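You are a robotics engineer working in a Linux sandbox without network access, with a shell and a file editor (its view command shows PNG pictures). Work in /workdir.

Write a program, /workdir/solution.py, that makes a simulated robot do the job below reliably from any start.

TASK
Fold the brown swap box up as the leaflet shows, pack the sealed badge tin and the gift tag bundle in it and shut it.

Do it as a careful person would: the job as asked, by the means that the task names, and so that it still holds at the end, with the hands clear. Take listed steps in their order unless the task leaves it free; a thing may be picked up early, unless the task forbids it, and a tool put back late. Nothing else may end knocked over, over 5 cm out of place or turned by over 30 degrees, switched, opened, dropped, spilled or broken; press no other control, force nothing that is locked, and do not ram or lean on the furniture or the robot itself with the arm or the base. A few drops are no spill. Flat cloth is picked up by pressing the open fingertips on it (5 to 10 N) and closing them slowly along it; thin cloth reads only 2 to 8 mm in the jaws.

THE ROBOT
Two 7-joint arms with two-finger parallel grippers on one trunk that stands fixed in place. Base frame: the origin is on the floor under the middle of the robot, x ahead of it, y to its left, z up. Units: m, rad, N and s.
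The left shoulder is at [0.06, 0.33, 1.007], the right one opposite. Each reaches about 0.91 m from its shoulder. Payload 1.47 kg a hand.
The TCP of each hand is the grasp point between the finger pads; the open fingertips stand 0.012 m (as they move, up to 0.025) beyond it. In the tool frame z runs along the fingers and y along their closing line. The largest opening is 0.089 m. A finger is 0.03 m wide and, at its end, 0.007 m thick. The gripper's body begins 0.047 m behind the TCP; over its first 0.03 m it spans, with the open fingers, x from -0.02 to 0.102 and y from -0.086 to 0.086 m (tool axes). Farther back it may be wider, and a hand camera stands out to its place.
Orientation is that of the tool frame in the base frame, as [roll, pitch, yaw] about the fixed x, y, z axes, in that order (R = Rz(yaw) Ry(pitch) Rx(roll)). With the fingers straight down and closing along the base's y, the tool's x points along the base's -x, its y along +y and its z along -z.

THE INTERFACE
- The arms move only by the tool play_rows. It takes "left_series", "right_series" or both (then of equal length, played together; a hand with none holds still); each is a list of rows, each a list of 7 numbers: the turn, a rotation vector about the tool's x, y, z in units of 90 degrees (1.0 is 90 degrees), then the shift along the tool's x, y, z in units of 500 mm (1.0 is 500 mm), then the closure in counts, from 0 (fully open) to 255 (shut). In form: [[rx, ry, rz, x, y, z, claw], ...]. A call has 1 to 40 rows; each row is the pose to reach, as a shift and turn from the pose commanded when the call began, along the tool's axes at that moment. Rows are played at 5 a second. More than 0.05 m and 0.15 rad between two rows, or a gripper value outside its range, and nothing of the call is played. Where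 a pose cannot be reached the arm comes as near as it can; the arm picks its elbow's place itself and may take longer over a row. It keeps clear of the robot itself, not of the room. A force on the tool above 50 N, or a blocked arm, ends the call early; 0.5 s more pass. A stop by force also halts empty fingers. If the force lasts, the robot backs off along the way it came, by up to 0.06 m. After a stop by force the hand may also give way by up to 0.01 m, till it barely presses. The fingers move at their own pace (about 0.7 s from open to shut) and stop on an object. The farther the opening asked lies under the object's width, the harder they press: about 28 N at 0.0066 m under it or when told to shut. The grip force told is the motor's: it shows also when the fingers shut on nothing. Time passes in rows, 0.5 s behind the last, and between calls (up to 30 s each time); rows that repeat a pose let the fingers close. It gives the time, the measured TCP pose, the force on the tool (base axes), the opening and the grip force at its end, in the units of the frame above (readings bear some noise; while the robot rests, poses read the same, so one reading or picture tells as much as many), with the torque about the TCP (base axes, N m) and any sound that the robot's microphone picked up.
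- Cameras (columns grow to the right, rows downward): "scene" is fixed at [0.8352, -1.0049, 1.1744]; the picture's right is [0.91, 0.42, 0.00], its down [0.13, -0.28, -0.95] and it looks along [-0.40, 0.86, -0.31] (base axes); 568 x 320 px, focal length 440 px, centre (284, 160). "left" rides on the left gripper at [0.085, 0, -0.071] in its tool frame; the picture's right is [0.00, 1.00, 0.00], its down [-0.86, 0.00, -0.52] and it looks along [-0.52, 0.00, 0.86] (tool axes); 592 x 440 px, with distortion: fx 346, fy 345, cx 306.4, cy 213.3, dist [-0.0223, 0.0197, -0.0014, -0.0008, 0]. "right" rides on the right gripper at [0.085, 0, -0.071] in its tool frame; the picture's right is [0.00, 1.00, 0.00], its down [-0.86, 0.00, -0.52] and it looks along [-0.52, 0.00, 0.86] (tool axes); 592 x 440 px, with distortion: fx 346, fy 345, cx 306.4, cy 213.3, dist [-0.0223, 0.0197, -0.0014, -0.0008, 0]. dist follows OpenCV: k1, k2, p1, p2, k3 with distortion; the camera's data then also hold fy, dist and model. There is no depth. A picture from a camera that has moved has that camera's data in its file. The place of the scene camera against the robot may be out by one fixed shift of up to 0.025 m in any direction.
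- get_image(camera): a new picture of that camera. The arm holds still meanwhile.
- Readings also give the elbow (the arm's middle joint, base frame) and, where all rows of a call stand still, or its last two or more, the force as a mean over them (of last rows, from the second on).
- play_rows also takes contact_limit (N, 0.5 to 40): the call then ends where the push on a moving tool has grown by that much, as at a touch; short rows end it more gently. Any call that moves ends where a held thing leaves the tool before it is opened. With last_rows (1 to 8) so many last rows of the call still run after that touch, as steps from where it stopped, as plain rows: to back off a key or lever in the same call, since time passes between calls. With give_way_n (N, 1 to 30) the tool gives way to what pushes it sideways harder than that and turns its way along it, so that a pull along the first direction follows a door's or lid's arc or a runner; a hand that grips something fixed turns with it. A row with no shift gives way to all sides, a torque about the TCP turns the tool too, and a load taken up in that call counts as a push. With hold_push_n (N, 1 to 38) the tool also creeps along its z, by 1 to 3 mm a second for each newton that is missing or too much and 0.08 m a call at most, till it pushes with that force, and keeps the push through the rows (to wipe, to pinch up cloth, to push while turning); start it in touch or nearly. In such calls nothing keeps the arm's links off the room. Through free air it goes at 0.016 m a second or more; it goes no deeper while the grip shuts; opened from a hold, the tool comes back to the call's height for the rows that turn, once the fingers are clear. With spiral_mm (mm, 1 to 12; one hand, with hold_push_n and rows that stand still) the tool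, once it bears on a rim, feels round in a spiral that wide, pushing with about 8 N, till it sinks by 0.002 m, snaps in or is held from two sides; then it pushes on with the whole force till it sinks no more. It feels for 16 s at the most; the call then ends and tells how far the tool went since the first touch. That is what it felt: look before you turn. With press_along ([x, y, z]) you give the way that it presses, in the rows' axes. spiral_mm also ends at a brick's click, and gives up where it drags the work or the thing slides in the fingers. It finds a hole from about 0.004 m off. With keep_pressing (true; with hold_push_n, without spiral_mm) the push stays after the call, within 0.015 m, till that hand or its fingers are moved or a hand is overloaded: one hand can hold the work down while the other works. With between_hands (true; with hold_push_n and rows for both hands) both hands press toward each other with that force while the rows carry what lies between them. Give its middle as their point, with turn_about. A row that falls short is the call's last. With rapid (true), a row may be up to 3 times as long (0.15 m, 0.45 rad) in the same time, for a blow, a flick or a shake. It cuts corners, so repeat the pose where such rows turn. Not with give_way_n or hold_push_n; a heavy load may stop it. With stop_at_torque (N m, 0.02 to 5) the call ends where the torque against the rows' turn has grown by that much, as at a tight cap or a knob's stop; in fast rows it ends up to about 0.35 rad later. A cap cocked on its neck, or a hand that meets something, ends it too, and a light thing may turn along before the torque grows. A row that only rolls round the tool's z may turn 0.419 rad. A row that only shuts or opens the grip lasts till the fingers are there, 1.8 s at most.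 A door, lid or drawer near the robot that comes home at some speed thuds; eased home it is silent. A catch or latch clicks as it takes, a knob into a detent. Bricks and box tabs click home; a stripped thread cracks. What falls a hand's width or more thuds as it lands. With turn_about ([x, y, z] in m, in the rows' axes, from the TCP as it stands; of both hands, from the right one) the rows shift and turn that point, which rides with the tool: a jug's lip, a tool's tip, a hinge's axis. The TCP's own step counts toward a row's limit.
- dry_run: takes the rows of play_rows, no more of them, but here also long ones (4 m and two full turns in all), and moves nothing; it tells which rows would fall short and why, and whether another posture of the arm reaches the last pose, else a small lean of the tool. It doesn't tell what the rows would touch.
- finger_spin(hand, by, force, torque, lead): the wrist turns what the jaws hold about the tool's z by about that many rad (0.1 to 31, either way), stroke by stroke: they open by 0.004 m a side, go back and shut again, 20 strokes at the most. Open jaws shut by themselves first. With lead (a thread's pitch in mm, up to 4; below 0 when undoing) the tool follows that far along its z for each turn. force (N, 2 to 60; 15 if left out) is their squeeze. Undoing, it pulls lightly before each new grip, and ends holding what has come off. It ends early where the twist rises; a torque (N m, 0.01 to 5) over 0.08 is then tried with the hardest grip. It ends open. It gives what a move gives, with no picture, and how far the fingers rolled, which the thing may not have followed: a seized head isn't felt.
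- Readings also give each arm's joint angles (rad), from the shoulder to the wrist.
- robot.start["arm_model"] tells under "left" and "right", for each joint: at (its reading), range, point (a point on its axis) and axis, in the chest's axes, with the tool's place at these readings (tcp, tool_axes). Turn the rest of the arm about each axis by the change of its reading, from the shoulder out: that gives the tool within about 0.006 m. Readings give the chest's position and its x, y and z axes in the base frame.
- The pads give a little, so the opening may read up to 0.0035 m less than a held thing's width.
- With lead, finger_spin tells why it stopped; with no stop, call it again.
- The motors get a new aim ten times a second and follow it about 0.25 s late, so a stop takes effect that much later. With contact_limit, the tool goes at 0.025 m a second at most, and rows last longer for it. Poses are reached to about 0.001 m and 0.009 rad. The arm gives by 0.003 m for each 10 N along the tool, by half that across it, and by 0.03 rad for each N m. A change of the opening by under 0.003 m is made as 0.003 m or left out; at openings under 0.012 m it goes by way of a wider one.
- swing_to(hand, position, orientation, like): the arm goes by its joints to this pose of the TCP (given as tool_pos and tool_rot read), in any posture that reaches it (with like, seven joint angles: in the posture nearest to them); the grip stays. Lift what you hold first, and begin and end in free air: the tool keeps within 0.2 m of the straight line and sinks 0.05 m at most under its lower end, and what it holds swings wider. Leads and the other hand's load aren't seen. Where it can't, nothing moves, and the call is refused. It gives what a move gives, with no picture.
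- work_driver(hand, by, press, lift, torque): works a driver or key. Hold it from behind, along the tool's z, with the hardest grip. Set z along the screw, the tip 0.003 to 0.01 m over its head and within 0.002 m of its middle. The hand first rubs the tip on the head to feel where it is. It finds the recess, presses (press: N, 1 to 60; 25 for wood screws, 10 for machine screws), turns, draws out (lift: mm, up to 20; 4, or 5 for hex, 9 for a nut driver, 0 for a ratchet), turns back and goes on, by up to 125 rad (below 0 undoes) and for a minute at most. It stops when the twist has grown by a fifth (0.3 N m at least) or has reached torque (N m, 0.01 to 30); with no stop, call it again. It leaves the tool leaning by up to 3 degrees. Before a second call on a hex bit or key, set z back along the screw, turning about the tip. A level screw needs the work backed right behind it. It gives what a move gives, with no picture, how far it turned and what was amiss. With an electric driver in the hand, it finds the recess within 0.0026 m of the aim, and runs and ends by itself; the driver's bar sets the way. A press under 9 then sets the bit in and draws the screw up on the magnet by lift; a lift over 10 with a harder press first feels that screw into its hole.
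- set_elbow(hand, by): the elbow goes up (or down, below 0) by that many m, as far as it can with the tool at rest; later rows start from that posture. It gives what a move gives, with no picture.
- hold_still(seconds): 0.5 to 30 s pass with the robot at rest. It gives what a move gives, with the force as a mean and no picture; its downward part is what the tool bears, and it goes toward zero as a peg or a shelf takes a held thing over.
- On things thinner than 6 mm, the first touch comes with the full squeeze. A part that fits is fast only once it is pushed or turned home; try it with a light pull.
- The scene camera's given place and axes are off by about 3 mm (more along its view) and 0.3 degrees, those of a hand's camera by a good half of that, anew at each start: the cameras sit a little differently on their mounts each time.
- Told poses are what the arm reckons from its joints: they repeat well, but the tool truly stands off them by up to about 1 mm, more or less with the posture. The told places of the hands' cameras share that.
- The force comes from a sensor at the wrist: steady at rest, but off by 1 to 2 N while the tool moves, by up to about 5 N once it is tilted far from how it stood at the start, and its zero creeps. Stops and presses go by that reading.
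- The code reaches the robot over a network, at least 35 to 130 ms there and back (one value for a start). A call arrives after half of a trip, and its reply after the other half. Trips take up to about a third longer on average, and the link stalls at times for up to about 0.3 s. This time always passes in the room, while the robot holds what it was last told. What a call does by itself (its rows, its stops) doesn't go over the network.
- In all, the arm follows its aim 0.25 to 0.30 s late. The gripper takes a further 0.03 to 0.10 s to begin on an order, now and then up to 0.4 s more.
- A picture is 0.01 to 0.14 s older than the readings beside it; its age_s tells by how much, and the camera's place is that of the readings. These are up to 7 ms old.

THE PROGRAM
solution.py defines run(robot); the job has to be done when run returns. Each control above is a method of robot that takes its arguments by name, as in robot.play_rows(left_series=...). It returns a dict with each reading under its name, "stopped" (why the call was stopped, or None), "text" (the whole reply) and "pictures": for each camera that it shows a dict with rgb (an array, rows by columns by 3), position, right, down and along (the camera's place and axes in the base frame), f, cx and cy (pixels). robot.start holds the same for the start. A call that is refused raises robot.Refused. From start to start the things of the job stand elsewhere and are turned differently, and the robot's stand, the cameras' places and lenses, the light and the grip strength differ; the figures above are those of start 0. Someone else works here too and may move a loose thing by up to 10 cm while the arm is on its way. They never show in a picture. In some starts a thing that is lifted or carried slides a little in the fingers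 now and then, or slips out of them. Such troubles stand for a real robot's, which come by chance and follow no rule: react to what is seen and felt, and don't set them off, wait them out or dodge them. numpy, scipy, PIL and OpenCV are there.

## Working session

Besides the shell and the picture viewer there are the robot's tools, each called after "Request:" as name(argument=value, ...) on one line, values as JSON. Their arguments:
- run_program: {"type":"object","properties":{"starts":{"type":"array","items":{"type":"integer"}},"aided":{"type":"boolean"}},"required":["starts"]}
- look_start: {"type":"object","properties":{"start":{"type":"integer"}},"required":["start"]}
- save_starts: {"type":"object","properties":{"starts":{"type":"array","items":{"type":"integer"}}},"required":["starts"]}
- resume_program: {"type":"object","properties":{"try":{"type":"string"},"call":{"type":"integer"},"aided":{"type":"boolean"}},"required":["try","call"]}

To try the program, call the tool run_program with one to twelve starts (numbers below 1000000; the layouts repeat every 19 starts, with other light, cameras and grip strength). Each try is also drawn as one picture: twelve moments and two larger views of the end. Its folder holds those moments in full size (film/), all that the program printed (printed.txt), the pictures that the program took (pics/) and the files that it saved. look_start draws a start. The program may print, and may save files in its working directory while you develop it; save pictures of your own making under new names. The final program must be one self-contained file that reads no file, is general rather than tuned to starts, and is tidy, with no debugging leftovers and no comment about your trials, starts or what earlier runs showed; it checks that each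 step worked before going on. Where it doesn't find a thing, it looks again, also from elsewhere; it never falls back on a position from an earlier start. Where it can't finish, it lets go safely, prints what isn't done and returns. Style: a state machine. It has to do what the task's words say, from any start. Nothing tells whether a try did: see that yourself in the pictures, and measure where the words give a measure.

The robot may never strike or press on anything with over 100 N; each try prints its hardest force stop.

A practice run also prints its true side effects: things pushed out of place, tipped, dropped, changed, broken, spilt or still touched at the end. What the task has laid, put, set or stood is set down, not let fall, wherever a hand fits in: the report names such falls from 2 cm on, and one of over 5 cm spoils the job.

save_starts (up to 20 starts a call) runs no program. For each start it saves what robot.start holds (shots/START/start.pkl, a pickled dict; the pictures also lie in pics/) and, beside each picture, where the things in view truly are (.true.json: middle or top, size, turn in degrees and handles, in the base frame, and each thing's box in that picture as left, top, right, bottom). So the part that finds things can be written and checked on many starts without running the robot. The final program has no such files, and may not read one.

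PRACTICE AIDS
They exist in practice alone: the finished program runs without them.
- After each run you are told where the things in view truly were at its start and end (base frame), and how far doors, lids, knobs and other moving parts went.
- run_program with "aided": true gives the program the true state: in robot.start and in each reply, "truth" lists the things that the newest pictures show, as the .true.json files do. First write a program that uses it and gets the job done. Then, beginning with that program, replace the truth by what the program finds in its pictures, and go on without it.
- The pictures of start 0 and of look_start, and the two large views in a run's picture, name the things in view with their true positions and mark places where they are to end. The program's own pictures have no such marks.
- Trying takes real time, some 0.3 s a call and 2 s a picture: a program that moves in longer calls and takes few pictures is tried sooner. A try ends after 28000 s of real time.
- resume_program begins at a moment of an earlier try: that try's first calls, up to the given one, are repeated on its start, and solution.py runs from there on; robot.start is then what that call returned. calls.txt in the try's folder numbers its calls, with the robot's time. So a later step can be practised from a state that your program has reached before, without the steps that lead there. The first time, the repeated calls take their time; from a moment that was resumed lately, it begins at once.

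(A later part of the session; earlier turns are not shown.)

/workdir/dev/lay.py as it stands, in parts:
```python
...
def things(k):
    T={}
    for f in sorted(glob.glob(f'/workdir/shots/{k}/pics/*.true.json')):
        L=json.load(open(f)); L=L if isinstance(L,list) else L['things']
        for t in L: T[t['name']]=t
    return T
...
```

```bash
cd /workdir/dev; for f in e18 e24 e29 e30 e32 e33 e34 e37 e38 e43 e44; do echo "#### $f"; cat $f.py; done; cat off.py show.py lay.py t6.py
```

```text
#### e18
def run(robot):
    g=Lab(robot); g.locate()
    g.park('right')
    g.hold('left',g.pose((0,35,3),lean(Y,42),Y,cam=X),28)
    h='right'
    for n in (-X,X):
        g.locate(None)
        edge_lift(g,h,n*76.5-Y*15,n,43.5,-Y)
        g.locate(None)
        sweep(g,h,n*76.5-Y*15,n,43.5,-Y,phi0=25 if n[0]<0 else 15,top=138)
    g.locate(None)
    fold_ear(g,h,1,-1,70,X,-Y,top=155,verbose=False)
    fold_ear(g,h,-1,-1,70,X,-Y,top=155,verbose=False)
    lift_off(g,'left'); g.park('left'); g.locate()
    g.hold('right',g.pose((0,-20,3),lean(-Y,35),Y,cam=X),8); g.locate(None)
    fold_ear(g,'left',-1,1,68,X,Y,top=160,r=29,verbose=False)
    fold_ear(g,'left',1,1,68,X,Y,top=160,r=29,verbose=False,z=lean(-X,10))
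    g.park('left'); lift_off(g,'right'); g.park('right'); g.locate()
    g.hold('left',g.pose((0,30,3),lean(Y,35),Y,cam=X),28); g.locate(None); g.st('hold','left')
    front_up(g,'right')
    lift_off(g,'left'); g.pic('scene')
#### e24
def run(robot):
    g=Lab(robot); g.locate()
    front_up5(g,'right')
    g.go('right',g.cmd['right'][0]+g.B@np.array([0,-0.06,0.03]))
    lift_off(g,'left'); g.locate(); press_ears(g,'left',20); g.pic('left')
    g.locate(None)
    apex(g,'right')
    g.pic('scene')
#### e29
def run(robot):
    g=Lab(robot); g.claw['left']=counts(0.066); g.locate('left')
    roll5(g,'right',46)
    h='left'
    lift_off(g,h,0.1); g.locate('scene'); g.st('K off','right')
    P=lambda z,y=-73: g.pose((-52,y,z+15*sind(30)),lean(-X,30),Y,cam=-X)
    g.go(h,*P(90,0)); g.go(h,*P(70)); g.go(h,*P(52)); g.st('over',h)
    g.go(h,*P(44),step=0.003); press(g,h,20); g.st('press',h)
    g.grip('right',255); g.st('shut','right'); print(g.last['text'][:300])
    g.grip('right',counts(0.03)); g.st('open','right'); print(g.last['text'][:300])
    g.pic('scene'); g.pic('right')
    lift_off(g,h); g.st('up',h)
    lift_off(g,'right'); g.st('end','right'); g.pic('right')
#### e30
def run(robot):
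    g=Lab(robot); g.locate('scene')
    g.park('left')
    h='right'
    P=lambda z,x=0: g.pose((x,-73,z),-Z,X,cam=Y)
    g.approach(h,P(54),up=0.04)
    for z in (48,45,42,39,36,33,30,36,42,50,60):
        g.go(h,*P(z),step=0.003); g.st(f'{z}',h)
        if z==33: print(g.last.keys()); print([l for l in g.last['text'].split('\n') if not l.startswith(('left_','right_','chest'))])
    g.go(h,*P(140)); g.pic(h)
#### e32
def run(robot):
    g=Lab(robot); g.locate('scene'); f,k='right','left'
    hold_front(g,f)
    p,R=g.cmd[f]; piv=g.W((0,-78,0))
    def T(a): M=rot(g.ex,a); return piv+M@(p-piv),M@R,255
    P=lambda x,b,back,r=36: g.pose(np.array([x,76.5,1.5])+lidframe(b)[1]*r-lidframe(b)[2]*back,lean(-X,50),Y,cam=Z)
    g.play({f:[T(4),T(8),T(12)]}); g.st('tilt',f)
    P=lambda x,b,back,r=100: g.pose(np.array([x,76.5,1.5])+lidframe(b)[1]*r-lidframe(b)[2]*back,lean(-X,45),Y,cam=Z)
    g.approach(k,P(-135,18,12),up=0.05); g.go(k,*P(-92,18,16)); g.st('under',k)
    g.play({f:[T(8),T(4),T(0),T(0)],k:[P(-92,b,16) for b in (19,21,23,25)]}); g.st('flat',k)
    for b in (30,35,40,45,50,60,70,80,90):
        g.go(k,*P(-92,b,np.interp(b,[30,90],[16,8]))); g.st(f'b {b}',k)
    g.pic('scene'); g.pic('left'); g.pic('right')
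#### e33
def wing_twist2(g,k,sx,top=110,b=68,r=30,u=108,rest=44):
    def P(b,th,u,w,tool=None):
        o,U,N=lidframe(b); D=sx*X*cosd(th)+N*sind(th); _,Ut,Nt=lidframe(b if tool is None else tool); M=-sx*X*sind(th)+Nt*cosd(th)
        Dt=sx*X*cosd(th)+Nt*sind(th)
        R=g.B@frame(-Ut,M); 
        if R[:,0]@(g.B@Dt)<0: R=R@np.diag([-1.,-1,1])
        p=g.W(o+sx*72*X+U*u+D*r)-R[:,2]*tip_len(w)
        return p,R,(255 if w<=0.003 else counts(w))
    g.approach(k,P(rest,0,170,0.08,60),up=0.03); g.go(k,*P(rest,0,u,0.08,60)); g.st('on',k)
    g.play({k:[P(55,0,u,0.04,63),P(b,0,u,0.012),P(b,0,u,0.003)]}); g.grip(k,255); g.st('grip',k); print(g.last[k+'_width'])
    g.play({k:[P(b,a,u,0.003) for a in np.linspace(10,top,11)]}); g.st(f'twist',k)
    g.play({k:[P(b,a,u,0.003) for a in (90,75,60)]+[P(55,top/2,u,0.003),P(rest,top/2,u,0.003)]}); g.go(k,*P(rest,top/2,u,0.03)); g.go(k,*P(rest,top/2,200,0.03)); g.st('off',k)
def run(robot):
    g=Lab(robot); g.locate('scene'); f,k='right','left'; g.claw[f]=255
    P=lambda x,b,back,r=100: g.pose(np.array([x,76.5,1.5])+lidframe(b)[1]*r-lidframe(b)[2]*back,lean(-X,45),Y,cam=Z)
    for b in (100,108):
        g.go(k,*P(-92,b,8)); g.st(f'b {b}',k)
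    g.play({k:[P(-92,b,16) for b in (85,70,55,40,30)]}); g.go(k,*P(-140,30,16)); g.st('off',k)
    slide_box(g,'right',(0.52,0.0),-8); g.pic('scene'); g.locate(None)
    wing_twist2(g,k,-1); g.pic('left')
    wing_twist2(g,k,1); g.pic('scene')
#### e34
def wing_twist2(g,k,sx,top=110,b=68,r=30,u=108,rest=44,flip=1):
    def P(b,th,u,w,tool=None):
        o,U,N=lidframe(b); D=sx*X*cosd(th)+N*sind(th); _,Ut,Nt=lidframe(b if tool is None else tool); M=-sx*X*sind(th)+Nt*cosd(th)
        Dt=sx*X*cosd(th)+Nt*sind(th)
        R=g.B@frame(-Ut,M); 
        if flip*R[:,0]@(g.B@Dt)<0: R=R@np.diag([-1.,-1,1])
        p=g.W(o+sx*72*X+U*u+D*r)-R[:,2]*tip_len(w)
        return p,R,(255 if w<=0.003 else counts(w))
    g.approach(k,P(rest,0,170,0.08,60),up=0.03); g.go(k,*P(rest,0,u,0.08,60)); g.st('on',k)
    g.play({k:[P(55,0,u,0.04,63),P(b,0,u,0.012),P(b,0,u,0.003)]}); g.grip(k,255); g.st('grip',k); print(g.last[k+'_width'])
    g.play({k:[P(b,a,u,0.003) for a in np.linspace(10,top,11)]}); g.st(f'twist',k)
    g.play({k:[P(b,a,u,0.003) for a in (90,75,60)]+[P(55,top/2,u,0.003),P(rest,top/2,u,0.003)]}); g.go(k,*P(rest,top/2,u,0.03)); g.go(k,*P(rest,top/2,200,0.03)); g.st('off',k)
def flap_twist(g,k,top=135,tilt=45):
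    def P(b,l,th,w,back=0):
        o,U,N=lidframe(b,l); D=U*cosd(th)+N*sind(th); M=N*cosd(th)-U*sind(th)
        a=X*sind(tilt)-D*cosd(tilt)
        R=g.B@frame(a,M)
        if R[:,0]@(g.B@D)<0: R=R@np.diag([-1.,-1,1])
        p=g.W(o+U*143+D*25-42*X-a*back)-R[:,2]*tip_len(w)
        return p,R,(255 if w<=0.003 else counts(w))
    path=[P(38,7,0,0.07,60),P(38,7,0,0.07)]+[P(38,2,a,0.003) for a in np.linspace(0,top,10)]
    q=None
    for p,R,c in path: q,e=g.arm[k].ik(p,R,None if q is None else q[0]); print(np.round(q[0],2),np.round(e,4))
    g.approach(k,path[0],up=0.02); g.go(k,*path[1]); g.st('on',k)
    g.go(k,*P(38,5,0,0.003)); g.grip(k,255); g.st('grip',k); print(g.last[k+'_width'])
    g.play({k:path[2:]}); g.st('twist',k); g.pic('scene')
    g.play({k:[P(38,5,a,0.003) for a in np.linspace(top,top/2,5)]}); g.go(k,*P(38,5,top/2,0.03)); g.go(k,*P(38,5,top/2,0.03,60)); g.st('off',k)
def run(robot):
    g=Lab(robot); g.locate('scene'); f,k='right','left'; g.claw[f]=255
    wing_twist2(g,k,-1,flip=-1,top=122); g.pic('scene')
    flap_twist(g,k); g.pic('scene')
#### e37
def sq_pose(g,b,l,which,sr,th,r,u=100,gap=0,back=0,cam=None,lean_=20,w=None):
    o,U,N=lidframe(b,l)
    if which: n=which*X; H=o+n*72+U*u; a0=-U*cosd(lean_)-n*sind(lean_)
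    else: n=U; H=o+U*143; a0=-U
    D=n*cosd(th)+N*sind(th); O=n*sind(th)-N*cosd(th)
    Pr=H+n*sr-1.5*N; Pf=H+r*D+(1.5+gap)*O
    c=Pf-Pr; ww=np.linalg.norm(c); c/=ww; a=unit(a0-c*(c@a0)); e=np.cross(c,a); e*=np.sign(e@n) if which else 0
    return g.pose((Pr+Pf)/2+16*e-a*back,a,c,w=(ww/1000 if w is None else w),cam=cam(e,N))
def wing_sq(g,k,sx,cam):
    P=lambda b,l,sr,th,r=28,**kw: sq_pose(g,b,l,sx,sr,th,r,cam=cam,**kw)
    g.approach(k,P(30,4,-12,55,28,gap=14,back=75),up=0.02)
    g.go(k,*P(30,4,-12,55,28,gap=14)); g.st('in',k)
    g.go(k,*P(48,10,-12,55,28,gap=14)); g.st('caught',k)
    for sr,th in ((-14,58),(-20,75),(-27,95),(-28,115),(-28,135),(-28,155),(-28,170)):
        g.go(k,*P(48,10,sr,th),step=0.005); g.st(f'sq {th}',k)
    p,R,c=P(48,10,-28,179,w=0.006); g.go(k,p,R,255); g.grip(k,255); g.st('shut',k); print(g.last[k+'_width'])
    g.play({k:[P(48,10,-28,t,gap=2) for t in (165,140,115,90)]+[P(48,10,-28,80,gap=8),P(32,4,-28,80,gap=10),P(32,4,-28,80,gap=10,back=80)]}); g.st('off',k)
def run(robot):
    g=Lab(robot); g.locate('scene'); f,k='right','left'; g.claw[f]=255
    wing_sq(g,k,-1,lambda e,N:-e); g.pic('scene')
    wing_sq(g,k,1,lambda e,N:e); g.pic('scene')
#### e38
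def flap_twist2(g,k,top=100):
    def P(b,l,th,w,back=0):
        o,U,N=lidframe(b,l); D=U*cosd(th)+N*sind(th); M=N*cosd(th)-U*sind(th)
        p,R,c=g.pose(o+U*143+D*(15+back),-D,M,w=w,cam=X)
        return p,R,(255 if w<=0.003 else c)
    g.approach(k,P(38,8,0,0.08,50),up=0.02); g.go(k,*P(38,8,0,0.08)); g.st('on',k)
    g.go(k,*P(38,8,0,0.003)); g.grip(k,255); g.st('grip',k); print(g.last[k+'_width'])
    g.play({k:[P(38-13*t,8-8*t,top*t,0.003) for t in np.linspace(0.1,1,10)]}); g.st('twist',k); g.pic('scene')
    g.play({k:[P(25+13*t,8*t,top*(1-t/2),0.003) for t in np.linspace(0.2,1,5)]}); g.go(k,*P(38,8,top/2,0.03)); g.go(k,*P(38,8,top/2,0.03,40)); g.st('off',k)
def flap_sq(g,k):
    P=lambda b,l,sr,th,r=28,**kw: sq_pose(g,b,l,0,sr,th,r,cam=lambda e,N:X,**kw)
    g.approach(k,P(40,8,-10,50,gap=14,back=50),up=0.02); g.st('back',k)
    g.go(k,*P(40,8,-10,50,gap=14)); g.st('in',k)
def run(robot):
    g=Lab(robot); g.locate('scene'); f,k='right','left'; g.claw[f]=255
    flap_twist2(g,k); g.pic('scene'); g.pic('left')
#### e43
HIDE|={'LS','RS','LFE','RFE','FW','WT','IW','LBE','RBE'}
def run(robot):
    g=Lab(robot); g.locate('scene'); f,k='right','left'; g.claw[f]=255
    g.grip(f,counts(0.035)); lift_off(g,f,0.07); g.locate(None)
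    z=lean(-Y,45); y=np.cross(X,z); y*=np.sign(y[1])
    g.hold(f,g.pose(np.array([0,-73,46.5])+6*y,z,y,cam=X),10); g.st('F hold',f)
    T=lambda *a,**kw: lid_tip2(g,*a,**kw)
    g.approach(k,T(26,9,135,58,gap=14),up=0.06)
    g.play({k:[T(26,9,135,58),T(38,10,128,55),T(55,14,120,55),T(74,16,105,55),T(85,20,80,55),T(90,30,55,52)]}); g.st('up',k); g.pic('scene')
    for b,l,u,phi in ((90,45,50,48),(90,58,50,44),(90,68,50,40)):
        g.go(k,*T(b,l,u,phi),step=0.005); g.st(f'{b} {l}',k)
    g.pic('right')
    g.sync(f); g.go(f,g.cmd[f][0]+Z*0.02-g.ey*0.005); g.sync(f); g.go(f,g.cmd[f][0]-g.ey*0.05); g.st('F off',k)
    zb=lean(-Y,10); side=np.cross(X,zb); side*=np.sign(side[1])
    Bl=lambda y,z: g.pose(np.array([0,y,z])-16*side,zb,X,cam=-Y)
    g.go(f,*Bl(-110,62)); g.st('blade',f); g.pic('scene')
    for y,zz in ((-88,61),(-80,57),(-72,55),(-66,54),(-61,54)):
        g.go(f,*Bl(y,zz),step=0.004); g.st(f'blade {y}',f); print('   K',np.round(g.B.T@g.force(k),1))
    g.pic('right'); g.pic('scene')
    for l in (73,77,81,85):
        g.go(k,*T(90,l,50,38),step=0.003); g.st(f'{l}',k)
    g.go(f,*Bl(-100,60)); g.st('F away',k); g.pic('right')
    for l in (90,95,100):
        g.go(k,*T(90,l,50,35),step=0.003); g.st(f'{l}',k)
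    g.go(k,*T(90,90,50,35,gap=8),step=0.003); g.st('up',k)
    g.go(k,*T(90,90,50,35,gap=80)); g.st('up',k); g.pic('right')
    g.last=robot.hold_still(seconds=20); g.st('later',k)
#### e44
def aim(eye,target,down,up=10):
    a=unit(np.array(target)-eye); d=np.array(down,float); d=unit(d-a*(d@a))
    return cam_pose(eye,eye+a*cosd(up)+d*sind(up),down)
def run(robot):
    g=Lab(robot); g.locate(); c=g.W((0,65,0))
    def view(h,eye,target,down):
        p,R=aim(np.array(eye),target,down); q,e=g.arm[h].ik(p,R)
        if e[0]>1e-3: print('no ik',h,eye,e); return
        try: g.swing(h,p,R,like=[float(a) for a in q[0]]); g.pic(h)
        except robot.Refused as x: print('refused',h,eye,str(x)[:100])
    for h,s in (('left',1),('right',-1)): view(h,(0.33,s*0.36,1.31),(0.6,s*0.22,TZ),-X)
    for h,s in (('left',1),('right',-1)):
        view(h,(0.62,s*0.3,1.27),(0.45,c[1]+s*0.05,TZ),-X)
        sh=g.arm[h].shoulder; d=unit((c-sh)*[1,1,0])
        for turn,back in ((50,0.1),(-40,0.05)):
            e=c-d*back+Z*0.4; r=np.linalg.norm((e-sh)[:2]); e=e-d*max(0,r-0.62)
            view(h,e,c,rot(Z,turn*s)@-d)
        g.park(h)
import sys,glob,json,time,pickle
from PIL import Image
SRC='/workdir/dev/src/'
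exec(''.join(open(f).read() for f in sorted(glob.glob(SRC+'p*.py'))))
NAME={'left side':'side-','right side':'side+','left front ear':'front ear-','right front ear':'front ear+','left back ear':'back ear-','right back ear':'back ear+','front wall':'front','wall top':'rim','inner wall':'inner','back wall':'back','lid':'lid','left lid wing':'wing-','right lid wing':'wing+','lid flap':'flap'}
def loadpic(f):
    c=json.load(open(f[:-4]+'.json')); c['rgb']=np.array(Image.open(f).convert('RGB')); return c
def loadview(f):
    c=loadpic(f); v=View(f[:-4].split('_')[-1],c); v.rgb=c['rgb']; v.file=f; return v
def runpics(run,start=False):
    d=sorted(glob.glob(f'/workdir/runs/{run}'))[-1]
    return [f for f in sorted(glob.glob(d+'/pics/*.png')) if 'scene' not in f and (start or '000_' not in f)]
def truebox(T):
    b=T['brown swap box']; c=np.array(b['centre']); a=np.radians(b['yaw'])
    loc={'left side':(-76.5,0),'right side':(76.5,0),'front wall':(0,-76.5),'back wall':(0,76.5)}
    A=[(0,0)];B=[c[:2]]
    for n,l in loc.items():
        if 'brown swap box '+n in T: A.append(l);B.append(T['brown swap box '+n]['pivot'][:2])
    A=np.array(A)/1000;B=np.array(B); ma=A.mean(0);mb=B.mean(0)
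    if len(A)>=4:
        a0=A-ma;b0=B-mb; a2=np.arctan2((a0[:,0]*b0[:,1]-a0[:,1]*b0[:,0]).sum(),(a0*b0).sum()); a+=0.5*((a2-a+np.pi)%(2*np.pi)-np.pi)
    o=mb-turn(Z,np.degrees(a))[:2,:2]@ma
    return Box(o[0],o[1],np.degrees(a),**{v:T['brown swap box '+k]['now'] for k,v in NAME.items() if 'brown swap box '+k in T})
def overlay(eyes,v,box,reach=3,z=2):
    im=np.clip(np.exp(v.log)-4,0,255).astype(np.uint8); im[v.hidden]=im[v.hidden]//2+np.array([0,0,70],np.uint8)
    im=cv2.resize(im,None,fx=z,fy=z,interpolation=cv2.INTER_CUBIC)
    i,n,o=eyes.edges(v,box,reach); p=eyes.pixels(v,box.cloud())[i]
    for a,b in zip(p,o): cv2.circle(im,tuple(np.round((a+0.5)*z-0.5).astype(int).tolist()),1,(0,255,0) if abs(b)<1.5 else (255,0,0),-1)
    return im
def tile(ims,cols,out='/workdir/pics/s.png',scale=1):
    h=max(m.shape[0] for m in ims);w=max(m.shape[1] for m in ims);M=np.zeros((h*((len(ims)+cols-1)//cols),w*cols,3),np.uint8)
    for k,m in enumerate(ims): M[(k//cols)*h:(k//cols)*h+m.shape[0],(k%cols)*w:(k%cols)*w+m.shape[1]]=m
    if scale!=1: M=cv2.resize(M,None,fx=scale,fy=scale,interpolation=cv2.INTER_AREA)
    Image.fromarray(M).save(out)
def mapimg(room,box=None,z=3):
    im=np.zeros(room.table.shape+(3,),np.uint8); im[room.table]=90
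    h=room.height; c=cv2.applyColorMap(np.clip(h/0.4*255,0,255).astype(np.uint8),cv2.COLORMAP_JET)[...,::-1]; im[h>0]=c[h>0]
    im=cv2.resize(im,None,fx=z,fy=z,interpolation=cv2.INTER_NEAREST)
    px=lambda P: np.round((((np.atleast_2d(P)-room.CORNER)/room.CELL+0.5)*z)[:,1::-1]).astype(np.int32)
    for b,col in (box or []):
        for c in b.folded(CORNERS): cv2.polylines(im,[px(b.to_base(c))],True,col,1)
    return im,px
import sys,glob
from PIL import Image
import numpy as np
# usage: show.py run [cam] [first] [n] [cols] [scale]
def grid(files,cols=3,scale=1.0,crop=None,gain=1.0,out='/workdir/pics/s.png'):
    from PIL import ImageDraw
    ims=[]
    for f in files:
        m=Image.open(f).convert('RGB')
        if crop: m=m.crop(crop)
        if gain!=1: m=Image.fromarray((255*(np.array(m)/255.)**(1/gain)).astype(np.uint8))
        m=m.resize((int(m.width*scale),int(m.height*scale)),Image.LANCZOS)
        ImageDraw.Draw(m).text((3,3),f.split('/')[-1][:-4],fill=(255,255,0)); ims.append(m)
    w=max(m.width for m in ims);h=max(m.height for m in ims); cols=min(cols,len(ims))
    M=Image.new('RGB',(w*cols,h*((len(ims)+cols-1)//cols)))
    for k,m in enumerate(ims): M.paste(m,((k%cols)*w,(k//cols)*h))
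    M.save(out)
if __name__=='__main__':
    import argparse
    a=argparse.ArgumentParser(); a.add_argument('run'); a.add_argument('-c',default=''); a.add_argument('-s',default=':'); a.add_argument('-n',type=int,default=3); a.add_argument('-z',type=float,default=1); a.add_argument('-k',default=None); a.add_argument('-g',type=float,default=1.0); a.add_argument('-f',action='store_true'); a.add_argument('-i',default=None)
    a=a.parse_args()
    d=sorted(glob.glob(f'/workdir/runs/{a.run}*'))[-1]
    fs=sorted(glob.glob(d+('/film/*.png' if a.f else f'/pics/*{a.c}.png')))
    if a.i: fs=[f for i in a.i.split(',') for f in fs if int(f.split('/')[-1].split('_')[0])==int(i)]
    else: fs=fs[slice(*[int(x) if x else None for x in a.s.split(':')])]
    print([f.split('/')[-1] for f in fs])
    grid(fs,a.n,a.z,tuple(map(int,a.k.split(','))) if a.k else None,a.g)
import json,glob,numpy as np,cv2,pickle
def things(k):
    T={}
    for f in sorted(glob.glob(f'/workdir/shots/{k}/pics/*.true.json')):
        L=json.load(open(f)); L=L if isinstance(L,list) else L['things']
        for t in L: T[t['name']]=t
    return T
if __name__=='__main__':
  for k in range(19):
    T=things(k)
    print(k,*[f"{n[:9]} {T[n]['centre'][0]:.3f} {T[n]['centre'][1]:.3f} {T[n].get('yaw')} |" for n in T if 'swap box ' not in n and 'centre' in T[n]])
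exec(open('off.py').read())
from lay import things
np.set_printoptions(precision=1,suppress=True,linewidth=200)
ims=[]
for k in (6,16,8,13):
    V=[loadview(f) for f in runpics(f'058_start{k}')]
    e=Eyes(); 
    b=e.search(V[:2],Box(0.55,-0.1),0.45,np.arange(0,360,5))
    b,m,s=e.fit(V,b,{'x':0.02,'y':0.02,'yaw':5},calibrate=True); T=things(k); tb=truebox(T); t=time.time()
    th=[spot_thing(e,V,n) for n in KINDS]
    print(k,(b.origin-tb.origin)*1000,[((a.centre-T[n]['centre'])*1000,round((a.yaw-T[n]['yaw']+90)%180-90)) if a else None for a,n in zip(th,('gift tag bundle','sealed badge tin'))],time.time()-t)
    r=Room(e,V,b,[a for a in th if a]); print(time.time()-t)
    im,px=mapimg(r,[(b,(255,200,0))],4); ims.append(im[::-1,::-1])
tile(ims,2)
```

```bash
cd /workdir/dev; python3 lay.py | cut -c1-230; python3 -c "
from lay import things
T=things(0)
for n,t in T.items():
    if 'swap box ' not in n: print(n,{k:v for k,v in t.items() if k not in('name','box')})
" | cut -c1-400; tail -3 ../runs/058_start6/calls.txt | cut -c1-200; ls ../runs/058_start6
```

```text
0 brown swa 0.550 -0.074 -10.0 | sealed ba 0.772 -0.238 100.0 | gift tag  0.590 0.212 131.0 | tape meas 0.354 -0.099 -30.0 |
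1 brown swa 0.546 0.045 -35.0 | sealed ba 0.757 -0.054 149.0 | gift tag  0.573 0.302 -123.0 | tape meas 0.319 0.007 -30.0 |
2 brown swa 0.600 0.011 -30.0 | sealed ba 0.878 -0.065 90.0 | gift tag  0.476 0.161 -24.0 | tape meas 0.389 0.007 -30.0 |
3 brown swa 0.555 0.085 -27.0 | sealed ba 0.729 -0.003 113.0 | gift tag  0.500 0.278 62.0 | tape meas 0.354 0.042 -30.0 |
4 brown swa 0.500 -0.249 116.0 | sealed ba 0.474 -0.531 149.0 | gift tag  0.523 -0.057 17.0 | felt pen 0.535 -0.668 -90.0 | tape meas 0.280 -0.121 -75.0 |
5 brown swa 0.606 0.158 -22.0 | sealed ba 0.838 -0.064 157.0 | gift tag  0.639 0.344 30.0 | tape meas 0.389 0.077 -30.0 |
6 brown swa 0.553 -0.165 -148.0 | sealed ba 0.821 -0.133 -95.0 | gift tag  0.563 0.134 98.0 | tape meas 0.354 -0.099 -30.0 | box leafl 0.809 0.230 -38.0 |
7 brown swa 0.599 -0.119 -32.0 | sealed ba 0.828 -0.063 -57.0 | gift tag  0.621 0.287 -26.0 | tape meas 0.319 0.007 -30.0 |
8 brown swa 0.525 0.100 -39.0 | sealed ba 0.788 -0.113 87.0 | gift tag  0.622 0.253 -51.0 | tape meas 0.319 0.007 -30.0 |
9 brown swa 0.412 -0.348 -119.0 | sealed ba 0.675 -0.509 61.0 | gift tag  0.469 -0.156 -70.0 | felt pen 0.596 -0.626 -90.0 | black cad 0.565 -0.647 -90.0 |
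10 brown swa 0.553 0.015 -22.0 | sealed ba 0.817 0.031 -119.0 | gift tag  0.451 0.208 -78.0 | tape meas 0.319 0.007 -30.0 |
11 brown swa 0.553 -0.003 -34.0 | sealed ba 0.750 -0.041 -16.0 | gift tag  0.578 0.240 163.0 | tape meas 0.319 0.007 -30.0 |
12 brown swa 0.512 0.020 -29.0 | sealed ba 0.753 0.079 176.0 | gift tag  0.495 0.319 -7.0 | tape meas 0.319 0.077 -30.0 |
13 brown swa 0.641 0.015 176.0 | sealed ba 0.695 0.259 95.0 | gift tag  0.509 0.197 151.0 | tape meas 0.389 0.007 -30.0 |
14 brown swa 0.633 0.000 178.0 | sealed ba 0.812 -0.084 93.0 | gift tag  0.508 0.161 152.0 | tape meas 0.354 -0.099 -30.0 |
15 brown swa 0.533 -0.060 -35.0 | sealed ba 0.760 -0.134 -151.0 | gift tag  0.398 0.138 -39.0 | tape meas 0.319 0.007 -30.0 |
16 brown swa 0.438 -0.284 -169.0 | sealed ba 0.686 -0.620 162.0 | gift tag  0.619 -0.182 -92.0 | felt pen 0.544 -0.716 -91.0 | tape meas 0.280 -0.221 -75.0 |
17 brown swa 0.581 0.003 -32.0 | sealed ba 0.861 0.020 -51.0 | gift tag  0.425 0.154 -167.0 | tape meas 0.319 0.077 -30.0 | felt pen 0.886 -0.129 -44.0 |
18 brown swa 0.536 0.009 -31.0 | sealed ba 0.719 -0.080 -81.0 | gift tag  0.432 0.191 62.0 | tape meas 0.319 0.007 -30.0 |
brown swap box {'centre': [0.55, -0.074, 0.736], 'size': [0.153, 0.153, 0.003], 'yaw': -10.0, 'tilt': 0, 'foot_top_z': [0.735, 0.738]}
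sealed badge tin {'centre': [0.772, -0.238, 0.743], 'size': [0.054, 0.054, 0.017], 'yaw': 100.0, 'tilt': 0, 'foot_top_z': [0.735, 0.752]}
gift tag bundle {'centre': [0.59, 0.212, 0.746], 'size': [0.048, 0.08, 0.017], 'yaw': 131.0, 'tilt': 0, 'foot_top_z': [0.738, 0.755]}
tape measure case {'centre': [0.354, -0.099, 0.771], 'size': [0.072, 0.028, 0.072], 'yaw': -30.0, 'tilt': 0, 'foot_top_z': [0.735, 0.807]}
19 32.0 s get_image
20 32.7 s play_rows
21 34.1 s swing_to
calls.txt
film
film.png
pics
printed.txt
solution.py
```

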